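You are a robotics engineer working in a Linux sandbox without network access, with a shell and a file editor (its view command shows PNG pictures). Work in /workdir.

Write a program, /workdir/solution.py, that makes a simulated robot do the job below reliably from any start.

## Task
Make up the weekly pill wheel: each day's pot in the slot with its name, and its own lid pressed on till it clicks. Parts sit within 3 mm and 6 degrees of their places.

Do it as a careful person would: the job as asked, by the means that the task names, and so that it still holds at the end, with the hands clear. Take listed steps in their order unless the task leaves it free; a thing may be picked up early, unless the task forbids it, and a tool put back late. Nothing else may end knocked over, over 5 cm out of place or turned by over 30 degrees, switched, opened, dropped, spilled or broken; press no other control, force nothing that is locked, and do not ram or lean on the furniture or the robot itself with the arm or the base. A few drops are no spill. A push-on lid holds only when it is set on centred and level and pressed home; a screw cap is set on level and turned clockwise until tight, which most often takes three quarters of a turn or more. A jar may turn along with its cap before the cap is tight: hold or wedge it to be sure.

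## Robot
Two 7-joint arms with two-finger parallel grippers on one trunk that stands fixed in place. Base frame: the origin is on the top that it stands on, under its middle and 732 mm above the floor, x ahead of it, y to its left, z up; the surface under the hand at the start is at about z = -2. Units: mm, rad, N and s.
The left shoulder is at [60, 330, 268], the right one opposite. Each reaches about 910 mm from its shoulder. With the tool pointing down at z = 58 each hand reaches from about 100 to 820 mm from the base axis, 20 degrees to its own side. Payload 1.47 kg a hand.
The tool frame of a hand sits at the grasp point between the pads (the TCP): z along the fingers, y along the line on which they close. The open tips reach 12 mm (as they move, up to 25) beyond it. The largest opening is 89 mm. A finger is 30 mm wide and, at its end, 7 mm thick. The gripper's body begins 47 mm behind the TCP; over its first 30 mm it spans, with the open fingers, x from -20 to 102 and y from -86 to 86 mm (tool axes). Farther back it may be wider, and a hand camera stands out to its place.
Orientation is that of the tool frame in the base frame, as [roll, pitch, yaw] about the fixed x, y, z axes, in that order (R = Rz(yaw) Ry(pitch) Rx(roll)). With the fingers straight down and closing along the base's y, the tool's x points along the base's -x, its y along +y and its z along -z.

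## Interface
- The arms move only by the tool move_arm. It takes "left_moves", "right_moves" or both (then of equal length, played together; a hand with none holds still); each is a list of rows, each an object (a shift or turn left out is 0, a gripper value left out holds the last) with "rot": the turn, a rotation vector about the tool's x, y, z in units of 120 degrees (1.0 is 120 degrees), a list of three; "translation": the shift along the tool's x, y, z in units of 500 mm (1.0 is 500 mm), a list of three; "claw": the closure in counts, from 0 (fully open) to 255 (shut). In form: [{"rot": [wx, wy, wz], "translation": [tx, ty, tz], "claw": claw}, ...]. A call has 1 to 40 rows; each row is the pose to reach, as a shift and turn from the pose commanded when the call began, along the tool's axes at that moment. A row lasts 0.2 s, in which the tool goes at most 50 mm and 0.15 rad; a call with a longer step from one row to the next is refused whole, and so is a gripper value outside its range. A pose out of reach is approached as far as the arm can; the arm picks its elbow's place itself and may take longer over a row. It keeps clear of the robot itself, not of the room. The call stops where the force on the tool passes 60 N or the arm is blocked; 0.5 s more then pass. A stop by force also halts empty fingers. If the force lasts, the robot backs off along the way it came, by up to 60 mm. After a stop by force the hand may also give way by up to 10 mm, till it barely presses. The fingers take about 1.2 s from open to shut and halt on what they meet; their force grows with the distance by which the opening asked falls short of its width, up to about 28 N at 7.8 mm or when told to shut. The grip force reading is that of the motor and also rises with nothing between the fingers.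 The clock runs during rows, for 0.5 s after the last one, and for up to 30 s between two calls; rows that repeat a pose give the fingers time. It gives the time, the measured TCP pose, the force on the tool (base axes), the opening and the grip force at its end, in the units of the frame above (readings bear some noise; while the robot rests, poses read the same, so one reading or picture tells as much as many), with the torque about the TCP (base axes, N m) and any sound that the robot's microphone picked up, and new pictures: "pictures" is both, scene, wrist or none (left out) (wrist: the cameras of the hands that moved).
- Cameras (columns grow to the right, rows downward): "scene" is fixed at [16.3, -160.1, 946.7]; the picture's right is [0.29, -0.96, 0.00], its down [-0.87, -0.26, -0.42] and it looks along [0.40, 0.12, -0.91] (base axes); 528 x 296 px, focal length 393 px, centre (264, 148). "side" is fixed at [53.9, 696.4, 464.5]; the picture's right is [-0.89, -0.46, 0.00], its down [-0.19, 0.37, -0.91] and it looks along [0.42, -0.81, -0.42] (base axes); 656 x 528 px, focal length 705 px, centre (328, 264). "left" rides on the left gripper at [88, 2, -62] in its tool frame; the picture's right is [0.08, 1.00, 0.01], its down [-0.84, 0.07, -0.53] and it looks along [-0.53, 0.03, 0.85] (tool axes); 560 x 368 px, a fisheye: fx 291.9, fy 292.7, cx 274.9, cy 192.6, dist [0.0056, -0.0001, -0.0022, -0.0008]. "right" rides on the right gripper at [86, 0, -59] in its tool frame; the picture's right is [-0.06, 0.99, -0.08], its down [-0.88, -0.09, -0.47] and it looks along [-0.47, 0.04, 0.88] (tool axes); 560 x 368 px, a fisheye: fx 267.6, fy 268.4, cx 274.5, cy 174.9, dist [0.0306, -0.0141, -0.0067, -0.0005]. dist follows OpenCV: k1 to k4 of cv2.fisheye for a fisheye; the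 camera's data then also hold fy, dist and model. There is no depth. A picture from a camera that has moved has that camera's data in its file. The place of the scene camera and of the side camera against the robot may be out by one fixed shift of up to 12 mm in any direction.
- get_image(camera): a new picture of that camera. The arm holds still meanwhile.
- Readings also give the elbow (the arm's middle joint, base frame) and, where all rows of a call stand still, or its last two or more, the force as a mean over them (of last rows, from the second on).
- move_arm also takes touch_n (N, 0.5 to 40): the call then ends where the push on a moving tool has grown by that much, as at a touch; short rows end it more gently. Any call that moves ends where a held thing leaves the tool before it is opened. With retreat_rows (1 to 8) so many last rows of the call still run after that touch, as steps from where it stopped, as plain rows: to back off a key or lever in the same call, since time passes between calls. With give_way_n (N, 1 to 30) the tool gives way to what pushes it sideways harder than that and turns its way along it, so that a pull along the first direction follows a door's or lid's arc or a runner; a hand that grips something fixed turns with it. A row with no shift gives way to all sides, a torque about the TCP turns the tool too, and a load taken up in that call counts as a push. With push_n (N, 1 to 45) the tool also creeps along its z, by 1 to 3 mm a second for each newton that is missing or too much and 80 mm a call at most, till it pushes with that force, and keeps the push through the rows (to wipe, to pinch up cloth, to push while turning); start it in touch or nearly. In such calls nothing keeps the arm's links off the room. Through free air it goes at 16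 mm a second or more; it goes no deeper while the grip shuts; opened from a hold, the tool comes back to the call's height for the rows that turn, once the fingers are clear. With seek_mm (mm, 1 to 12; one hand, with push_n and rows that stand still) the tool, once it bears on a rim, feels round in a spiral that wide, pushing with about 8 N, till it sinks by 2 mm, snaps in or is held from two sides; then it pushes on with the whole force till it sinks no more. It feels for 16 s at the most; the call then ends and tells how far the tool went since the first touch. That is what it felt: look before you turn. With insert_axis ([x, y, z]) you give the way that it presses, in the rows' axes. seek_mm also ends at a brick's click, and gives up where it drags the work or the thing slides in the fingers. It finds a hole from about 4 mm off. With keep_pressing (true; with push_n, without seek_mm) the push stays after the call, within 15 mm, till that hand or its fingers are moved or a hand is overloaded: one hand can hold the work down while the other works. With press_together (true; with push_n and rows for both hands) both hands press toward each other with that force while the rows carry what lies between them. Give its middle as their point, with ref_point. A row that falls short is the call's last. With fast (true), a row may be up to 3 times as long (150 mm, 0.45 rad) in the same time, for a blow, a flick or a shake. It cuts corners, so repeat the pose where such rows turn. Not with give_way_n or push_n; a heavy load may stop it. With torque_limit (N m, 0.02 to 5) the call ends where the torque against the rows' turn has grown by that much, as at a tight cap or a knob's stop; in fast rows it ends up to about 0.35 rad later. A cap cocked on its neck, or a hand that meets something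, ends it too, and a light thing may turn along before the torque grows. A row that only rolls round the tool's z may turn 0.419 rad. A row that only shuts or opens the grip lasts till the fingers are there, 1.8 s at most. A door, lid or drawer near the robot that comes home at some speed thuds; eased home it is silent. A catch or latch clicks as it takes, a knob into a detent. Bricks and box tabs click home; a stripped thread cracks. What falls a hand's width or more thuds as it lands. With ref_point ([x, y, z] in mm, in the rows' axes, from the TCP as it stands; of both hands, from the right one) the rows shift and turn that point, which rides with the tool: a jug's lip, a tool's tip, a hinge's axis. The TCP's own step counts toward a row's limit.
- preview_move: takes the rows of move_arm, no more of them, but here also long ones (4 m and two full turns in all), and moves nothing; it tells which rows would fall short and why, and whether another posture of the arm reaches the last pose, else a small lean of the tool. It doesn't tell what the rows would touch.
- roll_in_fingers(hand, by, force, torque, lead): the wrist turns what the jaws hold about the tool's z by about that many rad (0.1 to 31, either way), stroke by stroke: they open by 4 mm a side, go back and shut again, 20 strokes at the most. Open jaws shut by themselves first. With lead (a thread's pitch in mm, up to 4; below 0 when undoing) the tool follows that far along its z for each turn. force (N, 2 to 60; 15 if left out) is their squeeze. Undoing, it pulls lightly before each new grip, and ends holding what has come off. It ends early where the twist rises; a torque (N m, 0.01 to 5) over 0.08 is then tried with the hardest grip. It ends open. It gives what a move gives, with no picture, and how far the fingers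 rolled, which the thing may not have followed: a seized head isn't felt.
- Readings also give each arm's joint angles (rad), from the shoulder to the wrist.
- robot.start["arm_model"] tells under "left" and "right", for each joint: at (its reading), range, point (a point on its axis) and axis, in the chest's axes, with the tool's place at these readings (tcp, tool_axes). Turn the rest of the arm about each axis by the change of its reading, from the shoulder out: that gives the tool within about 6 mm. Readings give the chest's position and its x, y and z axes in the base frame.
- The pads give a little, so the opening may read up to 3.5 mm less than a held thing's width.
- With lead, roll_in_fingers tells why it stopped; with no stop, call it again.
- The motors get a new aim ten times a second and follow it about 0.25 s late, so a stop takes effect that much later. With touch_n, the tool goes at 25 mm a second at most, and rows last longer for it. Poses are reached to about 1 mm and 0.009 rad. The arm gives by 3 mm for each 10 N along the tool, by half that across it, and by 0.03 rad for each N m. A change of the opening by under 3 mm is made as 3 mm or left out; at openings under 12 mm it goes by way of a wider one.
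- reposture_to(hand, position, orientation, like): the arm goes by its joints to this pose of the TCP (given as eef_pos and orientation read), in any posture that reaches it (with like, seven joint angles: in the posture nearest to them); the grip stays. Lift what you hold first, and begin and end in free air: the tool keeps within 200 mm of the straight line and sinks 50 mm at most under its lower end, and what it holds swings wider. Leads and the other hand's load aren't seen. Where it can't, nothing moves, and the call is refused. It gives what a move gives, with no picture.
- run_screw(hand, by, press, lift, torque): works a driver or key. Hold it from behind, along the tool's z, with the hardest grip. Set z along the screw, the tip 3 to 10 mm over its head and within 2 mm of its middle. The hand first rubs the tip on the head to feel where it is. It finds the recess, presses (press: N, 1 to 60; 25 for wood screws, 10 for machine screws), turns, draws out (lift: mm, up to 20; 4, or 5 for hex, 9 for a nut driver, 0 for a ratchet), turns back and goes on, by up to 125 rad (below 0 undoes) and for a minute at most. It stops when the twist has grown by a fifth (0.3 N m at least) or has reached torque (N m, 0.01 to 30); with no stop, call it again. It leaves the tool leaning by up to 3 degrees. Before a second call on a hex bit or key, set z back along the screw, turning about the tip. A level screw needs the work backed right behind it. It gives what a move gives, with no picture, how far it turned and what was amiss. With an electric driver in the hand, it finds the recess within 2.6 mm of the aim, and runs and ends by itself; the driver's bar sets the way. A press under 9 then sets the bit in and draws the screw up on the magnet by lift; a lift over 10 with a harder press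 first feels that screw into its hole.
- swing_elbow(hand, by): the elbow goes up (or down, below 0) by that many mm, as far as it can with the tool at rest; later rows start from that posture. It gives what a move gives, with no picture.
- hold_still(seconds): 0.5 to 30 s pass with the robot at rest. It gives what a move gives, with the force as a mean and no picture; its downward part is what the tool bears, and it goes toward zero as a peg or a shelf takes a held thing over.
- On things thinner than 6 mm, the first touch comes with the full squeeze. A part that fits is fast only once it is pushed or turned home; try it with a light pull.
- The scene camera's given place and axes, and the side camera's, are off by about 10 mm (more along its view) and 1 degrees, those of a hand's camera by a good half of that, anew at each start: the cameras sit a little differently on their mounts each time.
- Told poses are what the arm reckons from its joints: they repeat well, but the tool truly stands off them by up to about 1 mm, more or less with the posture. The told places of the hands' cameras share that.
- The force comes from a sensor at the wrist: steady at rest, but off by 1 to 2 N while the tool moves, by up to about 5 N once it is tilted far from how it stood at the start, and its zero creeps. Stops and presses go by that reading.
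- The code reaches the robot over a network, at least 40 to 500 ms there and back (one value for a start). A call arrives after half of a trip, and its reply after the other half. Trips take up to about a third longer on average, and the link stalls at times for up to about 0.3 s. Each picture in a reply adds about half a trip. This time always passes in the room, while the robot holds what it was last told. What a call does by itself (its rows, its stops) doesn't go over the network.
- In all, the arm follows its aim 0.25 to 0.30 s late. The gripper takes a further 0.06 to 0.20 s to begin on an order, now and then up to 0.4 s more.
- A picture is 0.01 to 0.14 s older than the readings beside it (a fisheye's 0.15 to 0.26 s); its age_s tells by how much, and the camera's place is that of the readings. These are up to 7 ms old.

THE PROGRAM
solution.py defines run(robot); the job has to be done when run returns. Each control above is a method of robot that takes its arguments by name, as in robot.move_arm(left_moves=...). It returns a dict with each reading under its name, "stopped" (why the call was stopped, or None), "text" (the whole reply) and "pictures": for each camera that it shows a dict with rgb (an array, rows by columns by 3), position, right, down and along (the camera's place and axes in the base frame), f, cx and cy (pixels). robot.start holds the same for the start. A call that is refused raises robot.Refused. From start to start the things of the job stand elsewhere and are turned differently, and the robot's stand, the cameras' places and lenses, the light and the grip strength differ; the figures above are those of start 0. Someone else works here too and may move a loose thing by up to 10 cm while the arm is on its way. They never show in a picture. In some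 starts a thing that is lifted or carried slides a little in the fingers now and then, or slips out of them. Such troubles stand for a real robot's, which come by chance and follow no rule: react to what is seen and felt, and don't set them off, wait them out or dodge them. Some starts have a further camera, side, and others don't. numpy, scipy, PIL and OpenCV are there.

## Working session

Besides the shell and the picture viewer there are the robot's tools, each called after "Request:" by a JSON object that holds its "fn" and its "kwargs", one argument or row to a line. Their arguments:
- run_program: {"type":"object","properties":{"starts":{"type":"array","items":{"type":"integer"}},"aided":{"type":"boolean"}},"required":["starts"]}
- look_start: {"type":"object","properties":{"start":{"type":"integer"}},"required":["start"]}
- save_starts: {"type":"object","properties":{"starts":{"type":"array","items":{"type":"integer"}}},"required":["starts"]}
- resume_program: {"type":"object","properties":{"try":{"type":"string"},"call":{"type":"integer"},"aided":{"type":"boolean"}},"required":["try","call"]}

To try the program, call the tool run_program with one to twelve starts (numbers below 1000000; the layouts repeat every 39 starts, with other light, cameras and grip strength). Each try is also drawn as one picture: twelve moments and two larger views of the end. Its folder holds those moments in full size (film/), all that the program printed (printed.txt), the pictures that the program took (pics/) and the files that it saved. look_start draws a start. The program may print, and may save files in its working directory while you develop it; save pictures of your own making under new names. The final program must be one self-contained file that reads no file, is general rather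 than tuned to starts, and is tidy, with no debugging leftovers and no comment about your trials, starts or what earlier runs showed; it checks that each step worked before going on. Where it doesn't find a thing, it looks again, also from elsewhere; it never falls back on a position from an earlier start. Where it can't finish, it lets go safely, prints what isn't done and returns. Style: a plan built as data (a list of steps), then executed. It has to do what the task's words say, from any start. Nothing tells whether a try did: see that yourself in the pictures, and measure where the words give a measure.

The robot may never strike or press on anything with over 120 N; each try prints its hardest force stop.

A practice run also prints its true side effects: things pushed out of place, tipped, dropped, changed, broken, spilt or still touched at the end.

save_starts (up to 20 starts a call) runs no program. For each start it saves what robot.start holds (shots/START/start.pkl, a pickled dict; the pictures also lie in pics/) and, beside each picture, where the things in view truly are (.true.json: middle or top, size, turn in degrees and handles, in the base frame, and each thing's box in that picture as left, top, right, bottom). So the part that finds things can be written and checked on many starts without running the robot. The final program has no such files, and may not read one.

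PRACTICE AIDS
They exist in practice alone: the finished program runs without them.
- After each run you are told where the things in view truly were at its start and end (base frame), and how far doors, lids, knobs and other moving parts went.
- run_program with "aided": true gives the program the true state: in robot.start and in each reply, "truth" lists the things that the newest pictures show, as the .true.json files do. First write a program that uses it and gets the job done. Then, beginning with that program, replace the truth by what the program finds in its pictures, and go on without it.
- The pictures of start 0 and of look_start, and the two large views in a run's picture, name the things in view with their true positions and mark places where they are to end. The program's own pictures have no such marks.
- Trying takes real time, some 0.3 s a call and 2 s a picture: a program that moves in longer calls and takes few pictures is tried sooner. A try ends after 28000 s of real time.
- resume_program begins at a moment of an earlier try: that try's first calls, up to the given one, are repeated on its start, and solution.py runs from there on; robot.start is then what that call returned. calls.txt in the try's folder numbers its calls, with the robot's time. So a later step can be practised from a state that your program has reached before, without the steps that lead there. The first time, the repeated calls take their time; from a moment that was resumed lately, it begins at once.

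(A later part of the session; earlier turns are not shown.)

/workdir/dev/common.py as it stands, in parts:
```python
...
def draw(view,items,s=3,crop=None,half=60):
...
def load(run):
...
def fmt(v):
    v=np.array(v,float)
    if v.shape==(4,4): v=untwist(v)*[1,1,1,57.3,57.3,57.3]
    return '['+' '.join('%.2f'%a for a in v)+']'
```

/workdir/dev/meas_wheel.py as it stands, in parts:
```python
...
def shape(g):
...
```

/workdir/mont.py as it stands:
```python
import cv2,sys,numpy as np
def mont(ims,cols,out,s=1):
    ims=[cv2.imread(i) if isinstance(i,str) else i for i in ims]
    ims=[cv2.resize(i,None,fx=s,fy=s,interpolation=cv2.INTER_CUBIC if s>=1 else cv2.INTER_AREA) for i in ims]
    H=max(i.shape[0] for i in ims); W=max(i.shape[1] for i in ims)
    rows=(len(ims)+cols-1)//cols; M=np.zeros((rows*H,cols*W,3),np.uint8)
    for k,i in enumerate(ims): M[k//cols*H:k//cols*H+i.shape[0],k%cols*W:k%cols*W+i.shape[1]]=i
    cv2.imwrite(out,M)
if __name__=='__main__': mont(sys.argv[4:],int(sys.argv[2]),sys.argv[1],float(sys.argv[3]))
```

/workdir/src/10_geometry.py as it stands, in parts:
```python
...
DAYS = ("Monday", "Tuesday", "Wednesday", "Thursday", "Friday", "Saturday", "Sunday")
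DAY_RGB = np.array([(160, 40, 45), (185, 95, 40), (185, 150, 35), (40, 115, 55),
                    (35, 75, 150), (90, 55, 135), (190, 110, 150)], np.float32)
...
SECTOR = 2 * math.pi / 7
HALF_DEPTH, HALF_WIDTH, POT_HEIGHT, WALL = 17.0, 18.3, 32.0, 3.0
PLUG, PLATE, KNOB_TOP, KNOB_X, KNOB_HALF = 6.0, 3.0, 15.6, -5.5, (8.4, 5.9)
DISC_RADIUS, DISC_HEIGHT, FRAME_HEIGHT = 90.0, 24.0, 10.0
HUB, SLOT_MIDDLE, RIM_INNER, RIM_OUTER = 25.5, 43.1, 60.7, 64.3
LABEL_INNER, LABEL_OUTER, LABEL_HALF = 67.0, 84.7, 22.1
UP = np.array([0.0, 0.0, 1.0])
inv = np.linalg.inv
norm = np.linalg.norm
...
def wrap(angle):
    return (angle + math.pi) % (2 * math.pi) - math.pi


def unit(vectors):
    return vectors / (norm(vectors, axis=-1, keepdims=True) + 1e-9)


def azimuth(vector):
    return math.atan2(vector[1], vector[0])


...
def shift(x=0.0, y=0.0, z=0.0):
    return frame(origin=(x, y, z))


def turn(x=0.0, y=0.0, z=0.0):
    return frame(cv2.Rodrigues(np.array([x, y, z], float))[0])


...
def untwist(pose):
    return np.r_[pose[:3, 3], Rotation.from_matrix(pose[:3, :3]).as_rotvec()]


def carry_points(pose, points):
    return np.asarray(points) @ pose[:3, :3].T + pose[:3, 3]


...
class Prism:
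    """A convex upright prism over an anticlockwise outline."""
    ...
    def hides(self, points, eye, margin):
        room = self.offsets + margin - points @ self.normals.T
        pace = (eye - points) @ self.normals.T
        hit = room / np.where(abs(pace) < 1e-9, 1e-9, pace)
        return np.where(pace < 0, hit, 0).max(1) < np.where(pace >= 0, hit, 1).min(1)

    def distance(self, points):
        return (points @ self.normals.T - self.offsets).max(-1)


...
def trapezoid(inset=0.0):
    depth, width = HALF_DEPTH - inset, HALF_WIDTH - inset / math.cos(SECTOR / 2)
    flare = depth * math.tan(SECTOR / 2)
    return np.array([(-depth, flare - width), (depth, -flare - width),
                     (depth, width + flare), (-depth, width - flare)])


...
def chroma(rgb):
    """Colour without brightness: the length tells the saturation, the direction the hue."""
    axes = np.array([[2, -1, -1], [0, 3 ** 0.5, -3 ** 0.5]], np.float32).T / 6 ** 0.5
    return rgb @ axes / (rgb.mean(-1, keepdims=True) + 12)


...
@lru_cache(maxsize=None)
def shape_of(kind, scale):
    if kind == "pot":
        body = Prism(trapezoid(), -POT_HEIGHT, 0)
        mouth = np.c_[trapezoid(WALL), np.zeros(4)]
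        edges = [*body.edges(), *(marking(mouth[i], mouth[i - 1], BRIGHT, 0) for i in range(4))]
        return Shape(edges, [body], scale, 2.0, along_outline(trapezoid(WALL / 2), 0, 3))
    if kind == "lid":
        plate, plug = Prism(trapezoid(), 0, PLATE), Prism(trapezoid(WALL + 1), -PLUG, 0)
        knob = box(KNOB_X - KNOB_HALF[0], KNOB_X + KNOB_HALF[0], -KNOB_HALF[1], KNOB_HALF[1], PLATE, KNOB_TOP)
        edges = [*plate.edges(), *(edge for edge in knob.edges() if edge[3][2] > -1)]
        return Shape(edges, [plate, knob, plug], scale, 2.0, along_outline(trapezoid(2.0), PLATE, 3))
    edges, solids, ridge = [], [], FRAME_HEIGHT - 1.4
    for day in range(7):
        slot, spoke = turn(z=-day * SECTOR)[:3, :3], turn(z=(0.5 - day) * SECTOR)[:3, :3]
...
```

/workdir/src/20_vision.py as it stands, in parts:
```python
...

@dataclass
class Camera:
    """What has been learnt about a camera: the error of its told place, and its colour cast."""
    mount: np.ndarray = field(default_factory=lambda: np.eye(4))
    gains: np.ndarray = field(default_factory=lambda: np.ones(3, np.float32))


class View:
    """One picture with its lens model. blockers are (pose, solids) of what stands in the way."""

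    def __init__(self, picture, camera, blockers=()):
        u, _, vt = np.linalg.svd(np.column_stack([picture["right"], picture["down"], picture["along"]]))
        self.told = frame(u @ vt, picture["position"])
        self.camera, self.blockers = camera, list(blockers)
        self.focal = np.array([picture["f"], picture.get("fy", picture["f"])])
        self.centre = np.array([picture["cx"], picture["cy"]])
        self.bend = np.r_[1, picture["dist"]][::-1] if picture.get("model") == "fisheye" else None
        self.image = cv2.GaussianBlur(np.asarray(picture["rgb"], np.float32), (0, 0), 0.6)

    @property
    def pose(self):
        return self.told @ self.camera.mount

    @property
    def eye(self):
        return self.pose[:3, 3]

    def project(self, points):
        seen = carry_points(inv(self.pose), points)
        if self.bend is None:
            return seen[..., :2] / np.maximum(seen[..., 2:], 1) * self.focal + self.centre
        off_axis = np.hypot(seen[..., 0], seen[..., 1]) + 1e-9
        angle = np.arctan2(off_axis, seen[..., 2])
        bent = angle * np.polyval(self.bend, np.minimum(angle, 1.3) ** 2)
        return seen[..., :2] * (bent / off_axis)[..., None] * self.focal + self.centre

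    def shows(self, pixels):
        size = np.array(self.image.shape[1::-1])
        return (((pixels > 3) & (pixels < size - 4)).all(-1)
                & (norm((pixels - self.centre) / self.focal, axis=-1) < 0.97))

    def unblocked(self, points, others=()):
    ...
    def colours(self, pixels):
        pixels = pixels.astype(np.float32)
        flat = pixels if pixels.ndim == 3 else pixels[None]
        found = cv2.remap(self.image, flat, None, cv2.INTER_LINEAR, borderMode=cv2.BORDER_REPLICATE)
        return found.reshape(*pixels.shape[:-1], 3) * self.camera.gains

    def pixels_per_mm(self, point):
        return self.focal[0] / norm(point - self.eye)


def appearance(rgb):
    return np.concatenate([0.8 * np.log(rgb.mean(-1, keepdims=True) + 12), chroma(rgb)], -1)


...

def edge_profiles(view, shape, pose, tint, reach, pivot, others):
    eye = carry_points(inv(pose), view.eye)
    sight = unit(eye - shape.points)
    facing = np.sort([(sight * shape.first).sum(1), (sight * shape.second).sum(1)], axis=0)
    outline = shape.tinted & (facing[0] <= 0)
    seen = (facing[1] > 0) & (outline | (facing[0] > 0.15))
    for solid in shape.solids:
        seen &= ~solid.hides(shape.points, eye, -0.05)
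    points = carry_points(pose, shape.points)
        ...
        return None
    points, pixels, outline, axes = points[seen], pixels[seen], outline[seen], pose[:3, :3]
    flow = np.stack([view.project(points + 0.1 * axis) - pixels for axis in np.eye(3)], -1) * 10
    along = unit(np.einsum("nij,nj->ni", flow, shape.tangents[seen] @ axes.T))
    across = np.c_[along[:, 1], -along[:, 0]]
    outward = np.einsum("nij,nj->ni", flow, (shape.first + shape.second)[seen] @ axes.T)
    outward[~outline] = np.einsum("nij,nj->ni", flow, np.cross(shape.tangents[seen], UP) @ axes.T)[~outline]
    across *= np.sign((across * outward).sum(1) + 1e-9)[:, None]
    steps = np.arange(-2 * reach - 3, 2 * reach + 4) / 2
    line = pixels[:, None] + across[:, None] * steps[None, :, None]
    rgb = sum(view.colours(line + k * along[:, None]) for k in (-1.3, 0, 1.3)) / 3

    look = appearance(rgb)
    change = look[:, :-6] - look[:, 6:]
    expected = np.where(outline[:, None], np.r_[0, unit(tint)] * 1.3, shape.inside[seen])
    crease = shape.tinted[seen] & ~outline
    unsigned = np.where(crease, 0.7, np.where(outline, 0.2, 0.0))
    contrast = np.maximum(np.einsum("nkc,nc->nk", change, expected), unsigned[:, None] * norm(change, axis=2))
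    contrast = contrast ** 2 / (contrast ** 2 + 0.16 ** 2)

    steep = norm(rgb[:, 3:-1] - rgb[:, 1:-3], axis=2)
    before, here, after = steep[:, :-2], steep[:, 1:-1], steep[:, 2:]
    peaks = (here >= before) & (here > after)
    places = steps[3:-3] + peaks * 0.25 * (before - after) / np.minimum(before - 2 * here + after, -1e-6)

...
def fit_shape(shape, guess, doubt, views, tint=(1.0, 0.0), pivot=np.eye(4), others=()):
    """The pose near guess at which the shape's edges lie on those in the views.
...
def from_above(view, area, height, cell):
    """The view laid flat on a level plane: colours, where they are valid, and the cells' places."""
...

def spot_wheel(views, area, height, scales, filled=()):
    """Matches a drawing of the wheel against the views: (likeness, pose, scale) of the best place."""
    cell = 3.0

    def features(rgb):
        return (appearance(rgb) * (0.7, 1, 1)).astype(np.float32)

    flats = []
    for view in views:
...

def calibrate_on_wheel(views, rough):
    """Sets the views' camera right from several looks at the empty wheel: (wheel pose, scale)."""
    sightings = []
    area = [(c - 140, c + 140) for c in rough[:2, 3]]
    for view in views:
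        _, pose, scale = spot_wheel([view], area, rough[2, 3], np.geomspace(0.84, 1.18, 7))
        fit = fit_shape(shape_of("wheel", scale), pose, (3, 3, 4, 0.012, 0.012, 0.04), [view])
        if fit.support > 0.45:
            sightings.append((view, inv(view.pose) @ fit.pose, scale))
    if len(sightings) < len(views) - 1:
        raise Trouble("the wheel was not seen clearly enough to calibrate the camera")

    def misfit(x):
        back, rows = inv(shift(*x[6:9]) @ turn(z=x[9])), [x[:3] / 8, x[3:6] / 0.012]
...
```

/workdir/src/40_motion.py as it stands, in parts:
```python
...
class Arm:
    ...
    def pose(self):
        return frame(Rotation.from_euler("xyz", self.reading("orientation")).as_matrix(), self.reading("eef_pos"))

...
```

```bash
cd /workdir && python3 - <<'E'
s=open('src/20_vision.py').read()
a=s.index('def spot_wheel'); b=s.index('def calibrate_on_wheel')
s=s[:a]+'''def detail(rgb, valid):
    """What stands out from its surroundings in a flat picture, at half the resolution."""
    look = (appearance(rgb) * (0.7, 1, 1)).astype(np.float32)
    look = (look - cv2.GaussianBlur(look, (0, 0), 12)) * valid[..., None]
    return cv2.GaussianBlur(look, (0, 0), 1.6)[::2, ::2].copy()


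@lru_cache(maxsize=None)
def wheel_drawing(scale, yaw, filled):
    xs, ys = np.meshgrid(*[np.arange(-66, 67) * 1.5] * 2)
    day = np.round((yaw - np.arctan2(ys, xs)) / SECTOR)
    local = (xs + 1j * ys) * np.exp(-1j * (yaw - day * SECTOR)) / scale
    out, side, day = local.real, abs(local.imag), day.astype(int) % 7
    drawing = np.full((*xs.shape, 3), (95, 65, 50), np.float32)
    slot = (out > HUB) & (out < RIM_INNER) & (side < out * math.tan(SECTOR / 2) - 1.8)
    drawing[(out < RIM_OUTER) & ~slot] = 190
    painted = (out > LABEL_INNER) & (out < LABEL_OUTER) & (side < LABEL_HALF) | slot & np.isin(day, filled)
    drawing[painted] = DAY_RGB[day[painted]]
    return detail(drawing, abs(local) < DISC_RADIUS - 2)


def spot_wheel(views, area, height, scales, filled=()):
    """Matches a drawing of the wheel against the views: (pose, scale) of the best likeness."""
    layers = [from_above(view, area, height + FRAME_HEIGHT / 2, 1.5) for view in views]
    flats, places, found = [detail(rgb, valid) for rgb, valid, _ in layers], layers[0][2], []
    for scale, yaw in itertools.product(scales, np.arange(56) * SECTOR / 8):
        drawing = wheel_drawing(scale, yaw, filled)
        likeness = sum(np.maximum(cv2.matchTemplate(flat, drawing, cv2.TM_CCORR_NORMED), 0) ** 2 for flat in flats)
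        row, column = np.unravel_index(likeness.argmax(), likeness.shape)
        found.append((likeness[row, column], *places[2 * row + 66, 2 * column + 66, :2], yaw, scale))
    _, x, y, yaw, scale = max(found)
    return shift(x, y, height) @ turn(z=yaw), scale


def around(point, reach):
    return [(middle - reach, middle + reach) for middle in point[:2]]


'''+s[b:]
s=s.replace('''    area = [(c - 140, c + 140) for c in rough[:2, 3]]
''','').replace('_, pose, scale = spot_wheel([view], area, rough[2, 3]','pose, scale = spot_wheel([view], around(rough[:3, 3], 135), rough[2, 3]')
open('src/20_vision.py','w').write(s)
E
cat > dev/t6.py <<'E'
exec(open('/workdir/dev/common.py').read())
cv2.setNumThreads(1)
def one(n):
    log,cams,T=load('start%d'%n); t=time.time(); w=T['pill wheel base']
    V=[e['view'] for e in log if e['tag']=='survey']
    p,s=spot_wheel(V,((20,640),(-420,520)),20,(.9,1.,1.1))
    out='%d %s %.1f %.0f t%.1f'%(n,fmt(p[:2,3]-w['centre'][:2]),s,math.degrees(wrap(azimuth(p[:,0])-math.radians(w['yaw']-90))),time.time()-t); R={}
    for c in cams:
        C=[e['view'] for e in log if e['tag']=='calib' and e['cam']==c]
        if not C: continue
        try:
            W,sc=calibrate_on_wheel(C,p); R[c]=(cams[c].mount,cams[c].gains,W,sc)
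            out+='\n   %s %d %s z%.1f s %.4f/%.3f %s %s t%.1f'%(c,len(C),fmt(W[:2,3]-w['centre'][:2]),W[2,3]-w['centre'][2]-7*sc,sc,w['size'][0]/180,fmt(cams[c].mount),fmt(cams[c].gains),time.time()-t)
        except Trouble as e: out+='\n   %s %s'%(c,e)
    pickle.dump(R,open('dev/cal%d.pkl'%n,'wb')); return out
from multiprocessing import Pool
for o in Pool(2).map(one,[40,55,45,48,51,57,59,63,64,71,73,74,75,76]): print(o)
E
OMP_NUM_THREADS=1 python3 dev/t6.py
```

```text
40 [-2.00 2.00] 1.0 -0 t11.8
   left 6 [-0.51 0.26] z-1.0 s 0.9736/0.972 [2.21 -4.15 13.86 0.14 -0.43 0.22] [1.07 1.02 0.91] t17.3
   right 6 [0.08 0.15] z0.2 s 0.9739/0.972 [4.36 -2.64 7.70 -0.49 -0.20 0.05] [1.04 0.97 0.99] t21.5
55 [-2.00 3.00] 1.1 0 t11.7
   left 6 [0.59 0.44] z-0.2 s 1.0304/1.033 [1.89 -5.05 2.33 -0.17 0.43 -0.27] [1.01 0.96 1.03] t16.1
   right 6 [-0.06 1.01] z0.2 s 1.0345/1.033 [2.22 2.95 -4.13 0.45 0.13 -0.13] [0.95 0.98 1.08] t20.4
45 [-1.00 1.00] 1.1 -1 t12.0
   left 6 [-0.34 0.68] z0.3 s 1.0548/1.056 [4.64 2.61 -0.61 0.10 -0.16 0.31] [0.96 0.97 1.08] t17.5
   right 6 [-0.67 0.56] z1.1 s 1.0515/1.056 [-1.03 1.21 -4.00 0.16 -0.25 0.14] [1.00 1.01 1.00] t21.7
48 [1.00 0.00] 0.9 0 t11.6
   left 6 [-1.16 0.27] z-0.8 s 0.9261/0.928 [-5.55 -2.01 3.93 -0.49 0.18 -0.04] [0.96 0.96 1.08] t15.8
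   right 6 [-0.63 0.26] z0.2 s 0.9269/0.928 [-1.53 1.29 17.59 -0.19 0.29 -0.50] [0.96 1.00 1.04] t20.7
51 [-8.00 -1.00] 1.0 2 t8.6
   right 4 [-0.99 0.64] z-1.8 s 0.9681/0.967 [-5.15 -6.83 6.73 -0.16 -0.23 -0.06] [0.96 1.02 1.03] t11.4
57 [-6.00 3.00] 1.0 0 t11.6
   left 6 [0.50 0.61] z0.4 s 0.9624/0.961 [4.96 -4.31 3.10 -0.09 0.32 0.22] [1.00 0.94 1.06] t15.8
   right 6 [0.41 0.52] z0.2 s 0.9632/0.961 [-1.80 2.04 -8.22 -0.16 -0.31 -0.29] [0.95 0.98 1.08] t19.7
59 [-2.00 -11.00] 0.9 -1 t12.1
   left 6 [-0.33 -0.40] z0.7 s 0.9415/0.939 [-3.17 -3.01 4.00 0.03 -0.43 0.19] [1.02 0.99 0.99] t16.4
   right 6 [-0.33 -0.24] z0.2 s 0.9387/0.939 [-4.15 2.29 -13.99 0.23 -0.29 -0.10] [1.03 0.99 0.98] t20.8
63 [0.00 3.00] 1.0 -2 t11.1
   left 6 [0.08 0.31] z-1.0 s 0.9918/0.989 [4.42 -0.80 1.93 -0.36 0.27 -0.81] [1.11 1.00 0.91] t15.7
   right 6 [-0.15 -0.15] z-1.0 s 0.9915/0.989 [3.68 -0.09 -9.96 -0.74 -0.26 0.21] [1.05 0.96 0.99] t20.4
64 [3.00 -1.00] 1.0 -1 t7.9
   right 4 [1.04 -0.67] z3.7 s 0.9474/0.950 [0.41 5.53 0.62 -0.03 0.26 0.53] [0.99 1.01 1.00] t10.7
71 [5.00 -6.00] 1.0 -3 t11.4
   left 6 [0.35 0.50] z-0.1 s 1.0282/1.028 [4.42 -1.16 10.31 0.09 -0.11 0.29] [1.02 1.00 0.98] t15.4
   right 5 [0.39 0.55] z0.4 s 1.0243/1.028 [-5.77 4.02 -2.29 -0.35 -0.01 0.18] [1.01 0.98 1.01] t19.1
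73 [-8.00 -1.00] 1.0 3 t13.1
   left the wheel was not seen clearly enough to calibrate the camera
   right 6 [-0.29 -0.34] z-0.6 s 0.9787/0.978 [-1.87 -0.20 4.97 -0.49 0.03 -0.48] [0.99 0.99 1.02] t21.0
74 [0.00 -1.00] 0.9 -3 t13.7
   left 6 [0.11 0.14] z-0.1 s 0.9456/0.944 [-0.52 -3.70 -2.88 0.09 -0.13 0.64] [1.03 1.02 0.95] t17.6
   right 6 [-0.31 -0.07] z0.2 s 0.9455/0.944 [3.93 8.44 -12.14 -0.07 0.35 -0.24] [0.99 1.02 0.98] t21.4
75 [0.00 2.00] 1.1 -1 t11.6
   left 6 [0.46 0.17] z-0.5 s 1.0569/1.056 [2.03 -1.08 -1.11 -0.27 -0.52 0.25] [0.96 0.98 1.06] t15.8
   right 6 [-0.05 -0.31] z0.2 s 1.0565/1.056 [4.91 0.21 9.69 0.18 -0.02 0.47] [0.95 0.97 1.08] t19.9
76 [5.00 1.00] 1.0 -3 t10.5
   left 6 [-0.29 -0.42] z-0.2 s 1.0030/1.006 [1.87 -0.33 4.15 -0.51 -0.12 0.37] [0.98 1.00 1.01] t14.4
   right 6 [-0.44 -0.41] z0.1 s 1.0033/1.006 [-2.43 2.54 0.81 -0.30 0.74 -0.08] [1.00 0.99 1.01] t18.3
```

```bash
cd /workdir && cat >> dev/common.py <<'E'
def loadcal(n):
    log,cams,T=load('start%d'%n); R=pickle.load(open('/workdir/dev/cal%d.pkl'%n,'rb'))
    for c in R: cams[c].mount,cams[c].gains=R[c][:2]
    W=list(R.values())[-1][2]; s=float(np.mean([r[3] for r in R.values()]))
    return [e for e in log if e['cam'] in R],T,W,s
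def tpose(t,kind,s): return shift(*t['centre'])@turn(z=math.radians(t['yaw']-90))@shift(z=(16 if kind=='pot' else -5)*s)
E
cat > dev/t7.py <<'E'
exec(open('/workdir/dev/common.py').read())
cv2.setNumThreads(1)
log,cams,T=load('005_start17'); C=[e['view'] for e in log if e['tag']=='calib']
W,s=calibrate_on_wheel(C,shift(339,16,15)); pickle.dump({'left':(cams['left'].mount,cams['left'].gains,W,s)},open('dev/cal17.pkl','wb'))
ims=[]
for name,ns in (('thursday lid',(107,109,114,63,68,77)),('saturday lid',(63,68,134,136,141,109))):
    d=[x.lower() for x in DAYS].index(name.split()[0]); P=tpose(T[name],'lid',s); V=[e['view'] for e in log if e['n'] in ns]
    f=fit_shape(shape_of('lid',s),P,(2,2,2,.03,.03,.05),V,chroma(DAY_RGB[d])); print(fmt(inv(P)@f.pose),f.support)
    ims+=[draw(v,[(shape_of('lid',s),f.pose,(0,255,255))],3,f.pose[:3,3],62) for v in V]
mont(ims,4,'v/m.png')
E
OMP_NUM_THREADS=1 python3 dev/t7.py
```

```text
[-0.25 0.07 -0.41 0.38 -0.42 -0.25] 0.5426993087957024
[-0.26 0.35 -0.45 -0.39 -0.37 -0.31] 0.5157844124745862
```

View /workdir/v/m.png

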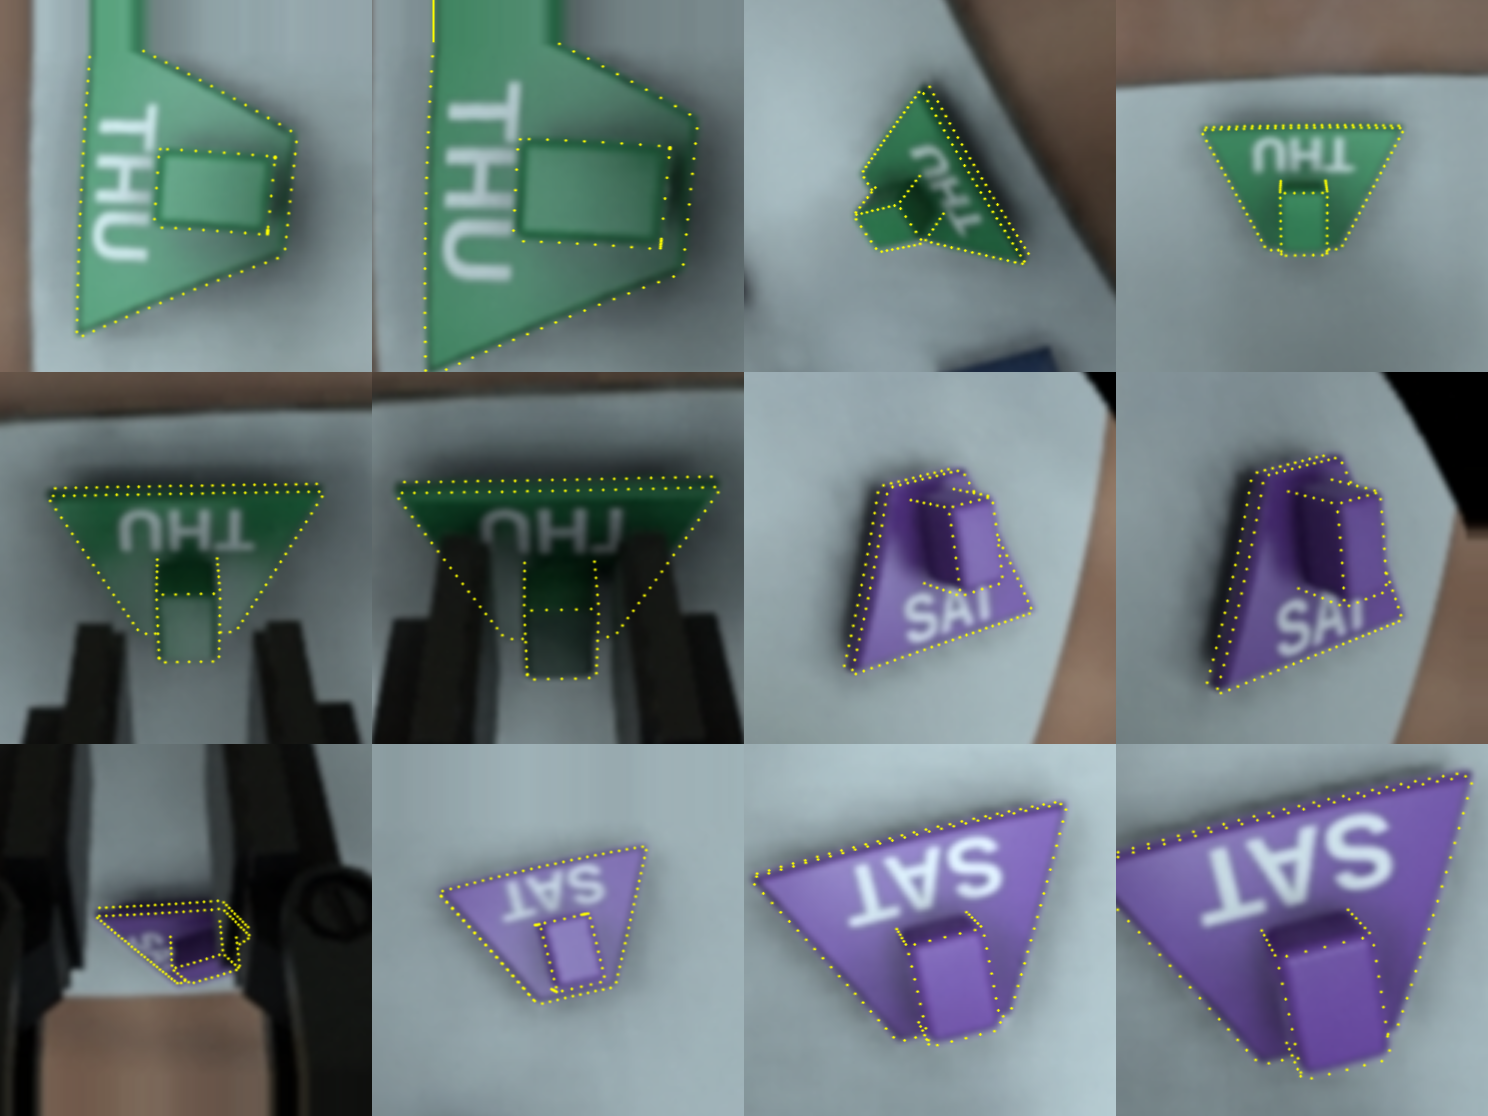

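```bash
cd /workdir && python3 - <<'E'
s=open('src/20_vision.py').read()
a=s.index('def edge_profiles'); b=s.index('    steps = np.arange(-2 * reach - 3')
s=s[:a]+'''@dataclass
class Sketch:
    """A shape's visible edge points in one view. flow tells how their pixels follow a shift."""
    points: np.ndarray
    pixels: np.ndarray
    flow: np.ndarray
    across: np.ndarray
    inside: np.ndarray
    outline: np.ndarray
    crease: np.ndarray


def sketch(view, shape, pose, others=()):
    eye = carry_points(inv(pose), view.eye)
    sight = unit(eye - shape.points)
    facing = np.sort([(sight * shape.first).sum(1), (sight * shape.second).sum(1)], axis=0)
    outline = shape.tinted & (facing[0] <= 0)
    seen, backed = (facing[1] > 0) & (outline | (facing[0] > 0.15)), np.zeros(len(sight), bool)
    for solid in shape.solids:
        seen &= ~solid.hides(shape.points, eye, -0.05)
        backed |= solid.hides(shape.points, shape.points - 60 * sight, -0.05)
    points = carry_points(pose, shape.points)
    pixels = view.project(points)
    seen &= view.shows(pixels) & view.unblocked(points, others)
    if seen.sum() < 12:
        return None
    points, pixels, outline, axes = points[seen], pixels[seen], outline[seen], pose[:3, :3]
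    flow = 10 * (view.project(points[:, None] + 0.1 * np.eye(3)) - pixels[:, None]).swapaxes(1, 2)
    across = unit(np.einsum("nij,nj->ni", flow, shape.tangents[seen] @ axes.T))[:, ::-1] * (1, -1)
    outward = np.where(outline[:, None], (shape.first + shape.second)[seen], np.cross(shape.tangents[seen], UP))
    across *= np.sign(np.einsum("ni,nij,nj->n", across, flow, outward @ axes.T) + 1e-9)[:, None]
    outline &= ~backed[seen]
    return Sketch(points, pixels, flow, across, shape.inside[seen], outline, shape.tinted[seen] & ~outline)


def edge_profiles(view, shape, pose, tint, reach, pivot, others):
    drawn = sketch(view, shape, pose, others)
    if drawn is None:
        return None
    points, pixels, flow, across, inside, outline, crease = vars(drawn).values()
    along = across[:, ::-1] * (1, -1)
'''+s[b:]
s=s.replace('''1.3, shape.inside[seen])
    crease = shape.tinted[seen] & ~outline
''','''1.3, inside)
''')
open('src/20_vision.py','w').write(s)
E
cat > dev/t8.py <<'E'
exec(open('/workdir/dev/common.py').read())
cv2.setNumThreads(1)
kind=sys.argv[1]; items=[]
for n in (40,55,45,48,57,59,63,71,74,75,76):
    log,T,W,s=loadcal(n)
    for d in range(7):
        t=T[DAYS[d].lower()+' '+kind]; P=tpose(t,kind,s)
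        if t['tilt']>1: continue
        V=[e['view'] for e in log if e['view'].shows(e['view'].project(carry_points(P,shape_of(kind,s).corners))).all() and norm(e['view'].eye-P[:3,3])<290]
        for c in set(id(v.camera) for v in V):
            U=[v for v in V if id(v.camera)==c]
            if len(U)>=4 and min(norm(v.eye-P[:3,3]) for v in U)<190:
                f=fit_shape(shape_of(kind,s),P,(2,2,2,.03,.03,.05),U,chroma(DAY_RGB[d])); items.append((s,f.pose,U,d,P))
print(kind,len(items),'bias',fmt(np.mean([untwist(inv(i[4])@i[1]) for i in items],0)*[1,1,1,57,57,57]))
items=items[:24]
def score():
    shape_of.cache_clear(); return np.mean([fit_shape(shape_of(kind,s),P,(1,1,1,.01,.01,.02),U,chroma(DAY_RGB[d])).support for s,P,U,d,_ in items])
G=globals(); G['KX'],G['KY']=KNOB_HALF
for it in range(2):
  for name,st in ((('HALF_DEPTH',.3),('HALF_WIDTH',.3))+((('POT_HEIGHT',.8),('WALL',.4)) if kind=='pot' else (('PLATE',.6),('KNOB_TOP',.8),('KNOB_X',.5),('KX',.5),('KY',.5)))):
    v=G[name]; sc=[]
    for k in (-1,0,1): G[name]=v+k*st; KNOB_HALF=(KX,KY); sc.append(score())
    G[name]=v+st*np.clip(.5*(sc[0]-sc[2])/min(sc[0]-2*sc[1]+sc[2],-1e-4),-1,1); KNOB_HALF=(KX,KY)
    if it: print(kind,name,'%.2f'%G[name],np.round(sc,3))
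E
export OMP_NUM_THREADS=1; python3 dev/t8.py pot & python3 dev/t8.py lid; wait
```

```text
numpy/_core/fromnumeric.py:3860: RuntimeWarning: Mean of empty slice.
  return _methods._mean(a, axis=axis, dtype=dtype,
numpy/_core/_methods.py:144: RuntimeWarning: invalid value encountered in scalar divide
  ret = ret.dtype.type(ret / rcount)
Traceback (most recent call last):
  File "/workdir/dev/t8.py", line 14, in <module>
    print(kind,len(items),'bias',fmt(np.mean([untwist(inv(i[4])@i[1]) for i in items],0)*[1,1,1,57,57,57]))
                                     ~~~~~~~~~~~~~~~~~~~~~~~~~~~~~~~~~~~~~~~~~~~~~~~~~~~^~~~~~~~~~~~~~~~~
TypeError: can't multiply sequence by non-int of type 'numpy.float64'
numpy/_core/fromnumeric.py:3860: RuntimeWarning: Mean of empty slice.
  return _methods._mean(a, axis=axis, dtype=dtype,
numpy/_core/_methods.py:144: RuntimeWarning: invalid value encountered in scalar divide
  ret = ret.dtype.type(ret / rcount)
Traceback (most recent call last):
  File "/workdir/dev/t8.py", line 14, in <module>
    print(kind,len(items),'bias',fmt(np.mean([untwist(inv(i[4])@i[1]) for i in items],0)*[1,1,1,57,57,57]))
                                     ~~~~~~~~~~~~~~~~~~~~~~~~~~~~~~~~~~~~~~~~~~~~~~~~~~~^~~~~~~~~~~~~~~~~
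TypeError: can't multiply sequence by non-int of type 'numpy.float64'
```

```bash
cd /workdir && sed -i 's/<290\]/<350]/; s/for v in U)<190/for v in U)<230/' dev/t8.py && python3 - <<'E'
exec(open('/workdir/dev/common.py').read())
log,T,W,s=loadcal(40); print(T['monday pot'],len(log))
E
export OMP_NUM_THREADS=1; python3 dev/t8.py pot 2>&1 | tail -6 & python3 dev/t8.py lid 2>&1 | tail -8; wait
```

```text
{'name': 'monday pot', 'centre': [368.0, 304.0, 11.0], 'size': [51.0, 33.0, 31.0], 'yaw': -86.0, 'tilt': 0, 'foot_top_z': [-4.0, 27.0]} 24
pot 11 bias [-0.13 -0.04 -0.06 -0.11 -0.00 0.06]
pot HALF_DEPTH 16.91 [0.698 0.725 0.721]
pot HALF_WIDTH 18.12 [0.713 0.725 0.722]
pot POT_HEIGHT 30.83 [0.727 0.727 0.715]
pot WALL 3.12 [0.702 0.728 0.717]
lid 11 bias [0.10 0.28 -0.20 0.07 -0.25 0.08]
lid HALF_DEPTH 16.88 [0.637 0.646 0.642]
lid HALF_WIDTH 18.09 [0.644 0.646 0.636]
lid PLATE 2.67 [0.649 0.647 0.631]
lid KNOB_TOP 14.94 [0.64  0.649 0.643]
lid KNOB_X -5.38 [0.644 0.649 0.644]
lid KX 8.12 [0.643 0.649 0.643]
lid KY 5.62 [0.642 0.649 0.64 ]
```

```bash
cd /workdir && python3 - <<'E'
s=open('src/10_geometry.py').read()
s=s.replace('17.0, 18.3, 32.0, 3.0','16.95, 18.15, 32.0, 3.1').replace('6.0, 3.0, 15.6, -5.5, (8.4, 5.9)','6.0, 2.8, 15.1, -5.4, (8.2, 5.75)')
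s=s.replace('Prism(trapezoid(), -POT_HEIGHT, 0)','Prism(trapezoid(), 0.8 - POT_HEIGHT, 0)')
s=s.replace('def shape_of(kind, scale):','def shape_of(kind, scale, step=2.0):').replace('scale, 2.0, along','scale, step, along')
open('src/10_geometry.py','w').write(s)
E
cat > src/30_finding.py <<'E'
# ----------------------------------------------------------------------------------- finding things

def find_leaflet(views, wheel, table):
    """The card that leans behind the wheel, as (pose, solids): the plane on which the views agree."""
    across, up = np.meshgrid(np.arange(-420, 421, 5.0), np.arange(10, 150, 5.0))

    def agreement(pose, lean):
        points = carry_points(pose, np.dstack([up * math.sin(lean), across, up * math.cos(lean)]))
        total, squares, count = 0, 0, 0
        for view in views:
            pixels = view.project(points)
            grey, valid = np.log(view.colours(pixels).mean(-1) + 12), view.shows(pixels)
            grey = np.tanh(8 * (cv2.GaussianBlur(grey, (0, 0), 0.8) - cv2.GaussianBlur(grey, (0, 0), 2.5))) * valid
            total, squares, count = total + grey, squares + grey ** 2, count + valid
        return ((total ** 2 - squares) / (count * (count - 1) + 2)).mean(0)

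    def merit(plane):
        return agreement(foot(*plane[:2]), plane[2]).mean()

    def foot(distance, yaw):
        return shift(wheel[0, 3] + distance, wheel[1, 3], table) @ turn(z=yaw)

    best = max(itertools.product(range(90, 400, 10), np.arange(-6, 7) * 0.07, [0.5]), key=merit)
    best = max((np.add(best, np.multiply(k, (4, 0.025, 0.06))) for k in itertools.product((-1, 0, 1), repeat=3)),
               key=merit)
    pose, lean = foot(*best[:2]), best[2]
    printed = agreement(pose, lean)
    gain = np.r_[0, np.cumsum(printed - 0.15 * np.percentile(printed, 85))]
    end = (gain - np.minimum.accumulate(gain)).argmax()
    right, left = across[0, gain[:end].argmin()] - 12, across[0, end - 1] + 12
    wedge = Prism([(0, 0), (200, 0), (285 * math.tan(lean), 285)], -left, -right)
    return pose @ turn(x=math.pi / 2), [wedge]


def blobs(views, area, table):
    """Places where something colourful of a part's size stands out from the table, the plainest first."""
    total, weights = 0, 0.15
    for view in views:
        rgb, valid, places = from_above(view, area, table + 18, 3.0)
        look = (appearance(rgb) * (0.4, 1, 1)).astype(np.float32)
        ground = cv2.medianBlur(np.clip(look * 70 + (0, 128, 128), 0, 255).astype(np.uint8), 31)
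        odd = np.tanh(4 * norm(look - (ground - np.float32((0, 128, 128))) / 70, axis=2))
        valid[valid] = view.unblocked(places[valid])
        weight = valid * unit(view.eye - places)[..., 2] ** 4
        total, weights = total + weight * odd * np.clip(norm(look[..., 1:], axis=2) * 6 - 0.5, 0, 1), weights + weight
    response = cv2.GaussianBlur(total / weights, (0, 0), 3.0) - 0.5 * cv2.GaussianBlur(total / weights, (0, 0), 8.0)
    peaks = (response == ndimage.maximum_filter(response, 11)) & (response > 0.12)
    return places[peaks][np.argsort(-response[peaks])]


def best_views(views, point, count):
    """The views that show the most of a thing at this point."""
    def worth(view):
        near = point + 18 * np.array([*itertools.product((-1, 0, 1), (-1, 0, 1), (0,))])
        seen = (view.shows(view.project(near)) & view.unblocked(near)).mean()
        return seen ** 2 * min(view.pixels_per_mm(point), 1.3) * unit(view.eye - point)[2]

    ranked = sorted(((worth(view), i) for i, view in enumerate(views)), reverse=True)
    return [views[i] for value, i in ranked[:count] if value > 0.4 * ranked[0][0]]


def rough_poses(shape, stances, views, place, table, tint):
    """For each way of standing and each turn, the best shift about this place: (merit, pose), best first."""
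    shifts = np.array([*itertools.product(range(-14, 15, 2), range(-14, 15, 2), (0, 6))], float)
    normals = np.array([(math.cos(a), math.sin(a)) for a in np.arange(16) * math.pi / 8], np.float32)
    tables = []
    for view in views:
        zoom = max(1.0, view.pixels_per_mm(place))
        corner = view.project(place) - 60 * zoom
        look = appearance(view.colours(corner + zoom * np.dstack(np.meshgrid(range(121), range(121)))))
        slope = np.stack(np.gradient(cv2.GaussianBlur(look, (0, 0), 0.9), axis=(1, 0)), -1) * 3.5
        change = np.moveaxis(slope @ normals.T, -1, 0)
        size = norm(change, axis=-1)
        aligned = (size / (size.max(0) + 1e-6)) ** 6
        kinds = np.stack([0.7 * size, np.maximum(1.3 * change[..., 1:] @ unit(tint), 0.25 * size),
                          np.maximum(-change[..., 0], 0)])
        tables.append((view, corner, zoom, aligned * kinds ** 2 / (kinds ** 2 + 0.16 ** 2)))
    found = []
    for stance, yaw in itertools.product(stances, np.arange(30) * math.pi / 15):
        corners = carry_points(stance, shape.corners)
        middle = (corners.min(0) + corners.max(0)) / 2
        pose = shift(*place[:2], table) @ turn(z=yaw) @ shift(*-middle[:2], -corners[:, 2].min()) @ stance
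        merit, weight = np.zeros(len(shifts)), 10.0
        for view, corner, zoom, evidence in tables:
            drawn = sketch(view, shape, pose)
            if drawn is not None:
                spots = (drawn.pixels[..., None] + drawn.flow @ shifts.T - corner[:, None]) / zoom
                columns, rows = np.clip(spots + 0.5, 0, 120).astype(int).swapaxes(0, 1)
                kind = np.where(drawn.crease, 0, np.where(drawn.outline, 1, 2))
                way = np.round(np.arctan2(drawn.across[:, 1], drawn.across[:, 0]) * 8 / math.pi + 8 * drawn.outline)
                trust = np.where(drawn.crease, 0.5, 1.0)
                merit += trust @ evidence[kind[:, None], way.astype(int)[:, None] % 16, rows, columns]
                weight += trust.sum()
        found.append((merit.max() / weight, shift(*shifts[merit.argmax()]) @ pose))
    return sorted(found, key=lambda entry: -entry[0])


@dataclass
class Sighting:
    kind: str
    pose: np.ndarray
    support: float
    tint: np.ndarray


def tint_at(views, points):
    """The typical colour of the points; a sheen pales a colour, so the richer samples count."""
    samples = [np.zeros((1, 2))]
    for view in views:
        pixels = view.project(points)
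        samples.append(chroma(view.colours(pixels))[view.shows(pixels) & view.unblocked(points)])
    samples = np.vstack(samples)
    richness = norm(samples, axis=1)
    return np.median(samples[richness >= np.percentile(richness, 40)], axis=0)


def sight_part(views, place, table, scale, stances):
    """The pot or lid that best explains what is seen at this place, if any."""
    views = best_views(views, place, 4)
    tint = tint_at(views, place + np.array([*itertools.product(range(-12, 13, 3), range(-12, 13, 3), (0,))]))
    fits = []
    for kind, ways in stances.items():
        for merit, pose in rough_poses(shape_of(kind, scale, 4.0), ways, views[:2], place, table, tint)[:4]:
            if merit > 0.25:
                fit = fit_shape(shape_of(kind, scale), pose, (3, 3, 3, 0.15, 0.15, 0.12), views, tint)
                fits.append((fit.support * fit.count / (fit.count + 15), kind, fit.pose))
    if not fits:
        return None
    support, kind, pose = max(fits, key=lambda entry: entry[0])
    return Sighting(kind, pose, support, tint_at(views, carry_points(pose, shape_of(kind, scale).skin)))


E
cat > dev/t9.py <<'E'
exec(open('/workdir/dev/common.py').read())
cv2.setNumThreads(1)
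def one(n):
    log,T,W,s=loadcal(n); t=time.time(); V=[e['view'] for e in log if e['tag']]; table=W[2,3]-24*s
    pose,(w,)=find_leaflet(V,W,table); L=T['pill wheel leaflet']; P=shift(*L['centre'])@turn(z=math.radians(L['yaw']+90))
    c=carry_points(inv(P)@pose,[(0,0,w.top),(0,0,w.bottom)])[:,:2]+[[L['size'][1]/2,L['size'][0]/2],[L['size'][1]/2,-L['size'][0]/2]]
    out='%d leaflet %s lean %.2f t%.1f'%(n,np.round(c.ravel()),math.atan(w.outline[2,0]/285),time.time()-t)
    B=blobs(V,((-100,720),(-620,760)),table); B=[b for b in B if norm(b[:2]-W[:2,3])>95*s and w.distance(carry_points(inv(pose),b))>5]
    out+=' blobs %d t%.1f '%(len(B),time.time()-t); R=[]
    for k in ('pot','lid'):
        for d in DAYS:
            tt=T.get(d.lower()+' '+k)
            if tt: e=[norm(b[:2]-tt['centre'][:2]) for b in B]; R.append('%d:%d'%(np.argmin(e),min(e)))
    return out+' '.join(R)
from multiprocessing import Pool
for o in Pool(2).map(one,[40,55,45,48,57,59,63,71,74,75,76,51,64,73]): print(o)
E
OMP_NUM_THREADS=1 python3 dev/t9.py
```

```text
multiprocessing.pool.RemoteTraceback: 
"""
Traceback (most recent call last):
  File "/workdir/dev/t9.py", line 5, in one
    pose,(w,)=find_leaflet(V,W,table); L=T['pill wheel leaflet']; P=shift(*L['centre'])@turn(z=math.radians(L['yaw']+90))
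                                         ~^^^^^^^^^^^^^^^^^^^^^^
KeyError: 'pill wheel leaflet'
"""

The above exception was the direct cause of the following exception:

Traceback (most recent call last):
  File "/workdir/dev/t9.py", line 16, in <module>
    for o in Pool(2).map(one,[40,55,45,48,57,59,63,71,74,75,76,51,64,73]): print(o)
             ~~~~~~~~~~~^^^^^^^^^^^^^^^^^^^^^^^^^^^^^^^^^^^^^^^^^^^^^^^^^
KeyError: 'pill wheel leaflet'
```

```bash
cd /workdir && sed -i "s/L=T\['pill wheel leaflet'\]/L=T.get('pill wheel leaflet',dict(centre=[0,0,0],yaw=-90,size=[0,0,0]))/" dev/t9.py; OMP_NUM_THREADS=1 python3 dev/t9.py 2>&1 | tail -16
```

```text
40 leaflet [ -1. -29.  -0.  23.] lean 0.50 t7.3 blobs 53 t9.0 2:3 1:5 5:7 12:9 11:5 15:9 7:9 0:2 4:2 3:2 8:3 6:5 13:4 18:2
55 leaflet [ -1. -19.  -1.   9.] lean 0.50 t7.1 blobs 62 t8.9 10:14 3:6 4:8 16:16 9:12 1:12 11:5 8:3 2:4 6:2 15:5 5:4 17:11 14:1
45 leaflet [ -0. -18.  -0.  12.] lean 0.50 t7.3 blobs 57 t9.2 10:12 2:6 1:5 3:8 7:13 9:9 8:8 5:6 11:3 0:3 6:7 12:4 13:6 15:5
48 leaflet [ -9. -21.  -0.  11.] lean 0.56 t6.9 blobs 41 t8.5 2:6 1:5 3:9 4:5 5:5 8:5 12:8 6:2 11:3 0:3 10:4 7:4 13:7 9:1
57 leaflet [  1. -31.  -6.  15.] lean 0.50 t7.9 blobs 44 t9.4 9:5 3:2 4:10 6:9 8:10 15:12 12:8 1:2 2:0 0:3 13:1 11:6 10:6 14:2
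59 leaflet [-12. -25.  -7.  25.] lean 0.56 t6.8 blobs 55 t8.5 7:13 1:4 2:6 9:12 5:8 16:11 21:15 3:1 6:4 4:3 11:2 10:5 12:3 17:2
63 leaflet [ -2. -27.  -2.  26.] lean 0.50 t7.2 blobs 47 t8.8 11:11 2:4 5:1 3:8 7:13 16:7 4:2 10:3 6:5 0:2 13:4 12:3 15:3 1:1
71 leaflet [ -3. -28.  -7.  23.] lean 0.56 t6.6 blobs 62 t8.4 2:2 4:7 1:7 23:11 15:8 19:15 7:5 6:7 10:3 0:3 8:5 12:1 11:5 9:4
74 leaflet [ 488. -225.  585.  229.] lean 0.50 t8.3 blobs 47 t9.9 4:5 0:6 1:5 13:8 6:10 10:13 20:16 2:1 5:5 3:3 7:6 8:3 11:5 12:1
75 leaflet [ -1. -24.   3.  30.] lean 0.50 t7.0 blobs 40 t8.6 9:12 6:7 4:7 8:5 10:15 12:11 13:16 3:1 2:5 0:2 5:3 7:4 11:7 1:2
76 leaflet [ -0. -29.  -4.  22.] lean 0.50 t6.6 blobs 48 t8.1 5:10 1:6 2:9 8:13 12:12 13:12 17:6 10:4 11:5 0:1 7:6 9:5 16:6 6:2
51 leaflet [-14. -59.  -0.  31.] lean 0.56 t2.5 blobs 38 t3.2 1:1 21:11 5:8 19:12 25:155 7:15 6:9 25:23 25:105 0:2 9:2 8:2 11:2 4:1
64 leaflet [497.  90. 388. 546.] lean 0.44 t2.5 blobs 46 t3.2 4:104 4:136 0:5 4:9 4:247 24:111 10:13 3:6 2:2 5:3 11:6 7:3 6:4 24:12
73 leaflet [ -0. -34.   0.  25.] lean 0.50 t3.1 blobs 39 t4.1 18:9 1:4 10:8 4:7 21:22 12:7 24:16 2:1 7:3 0:2 8:3 3:5 11:2 9:6
```

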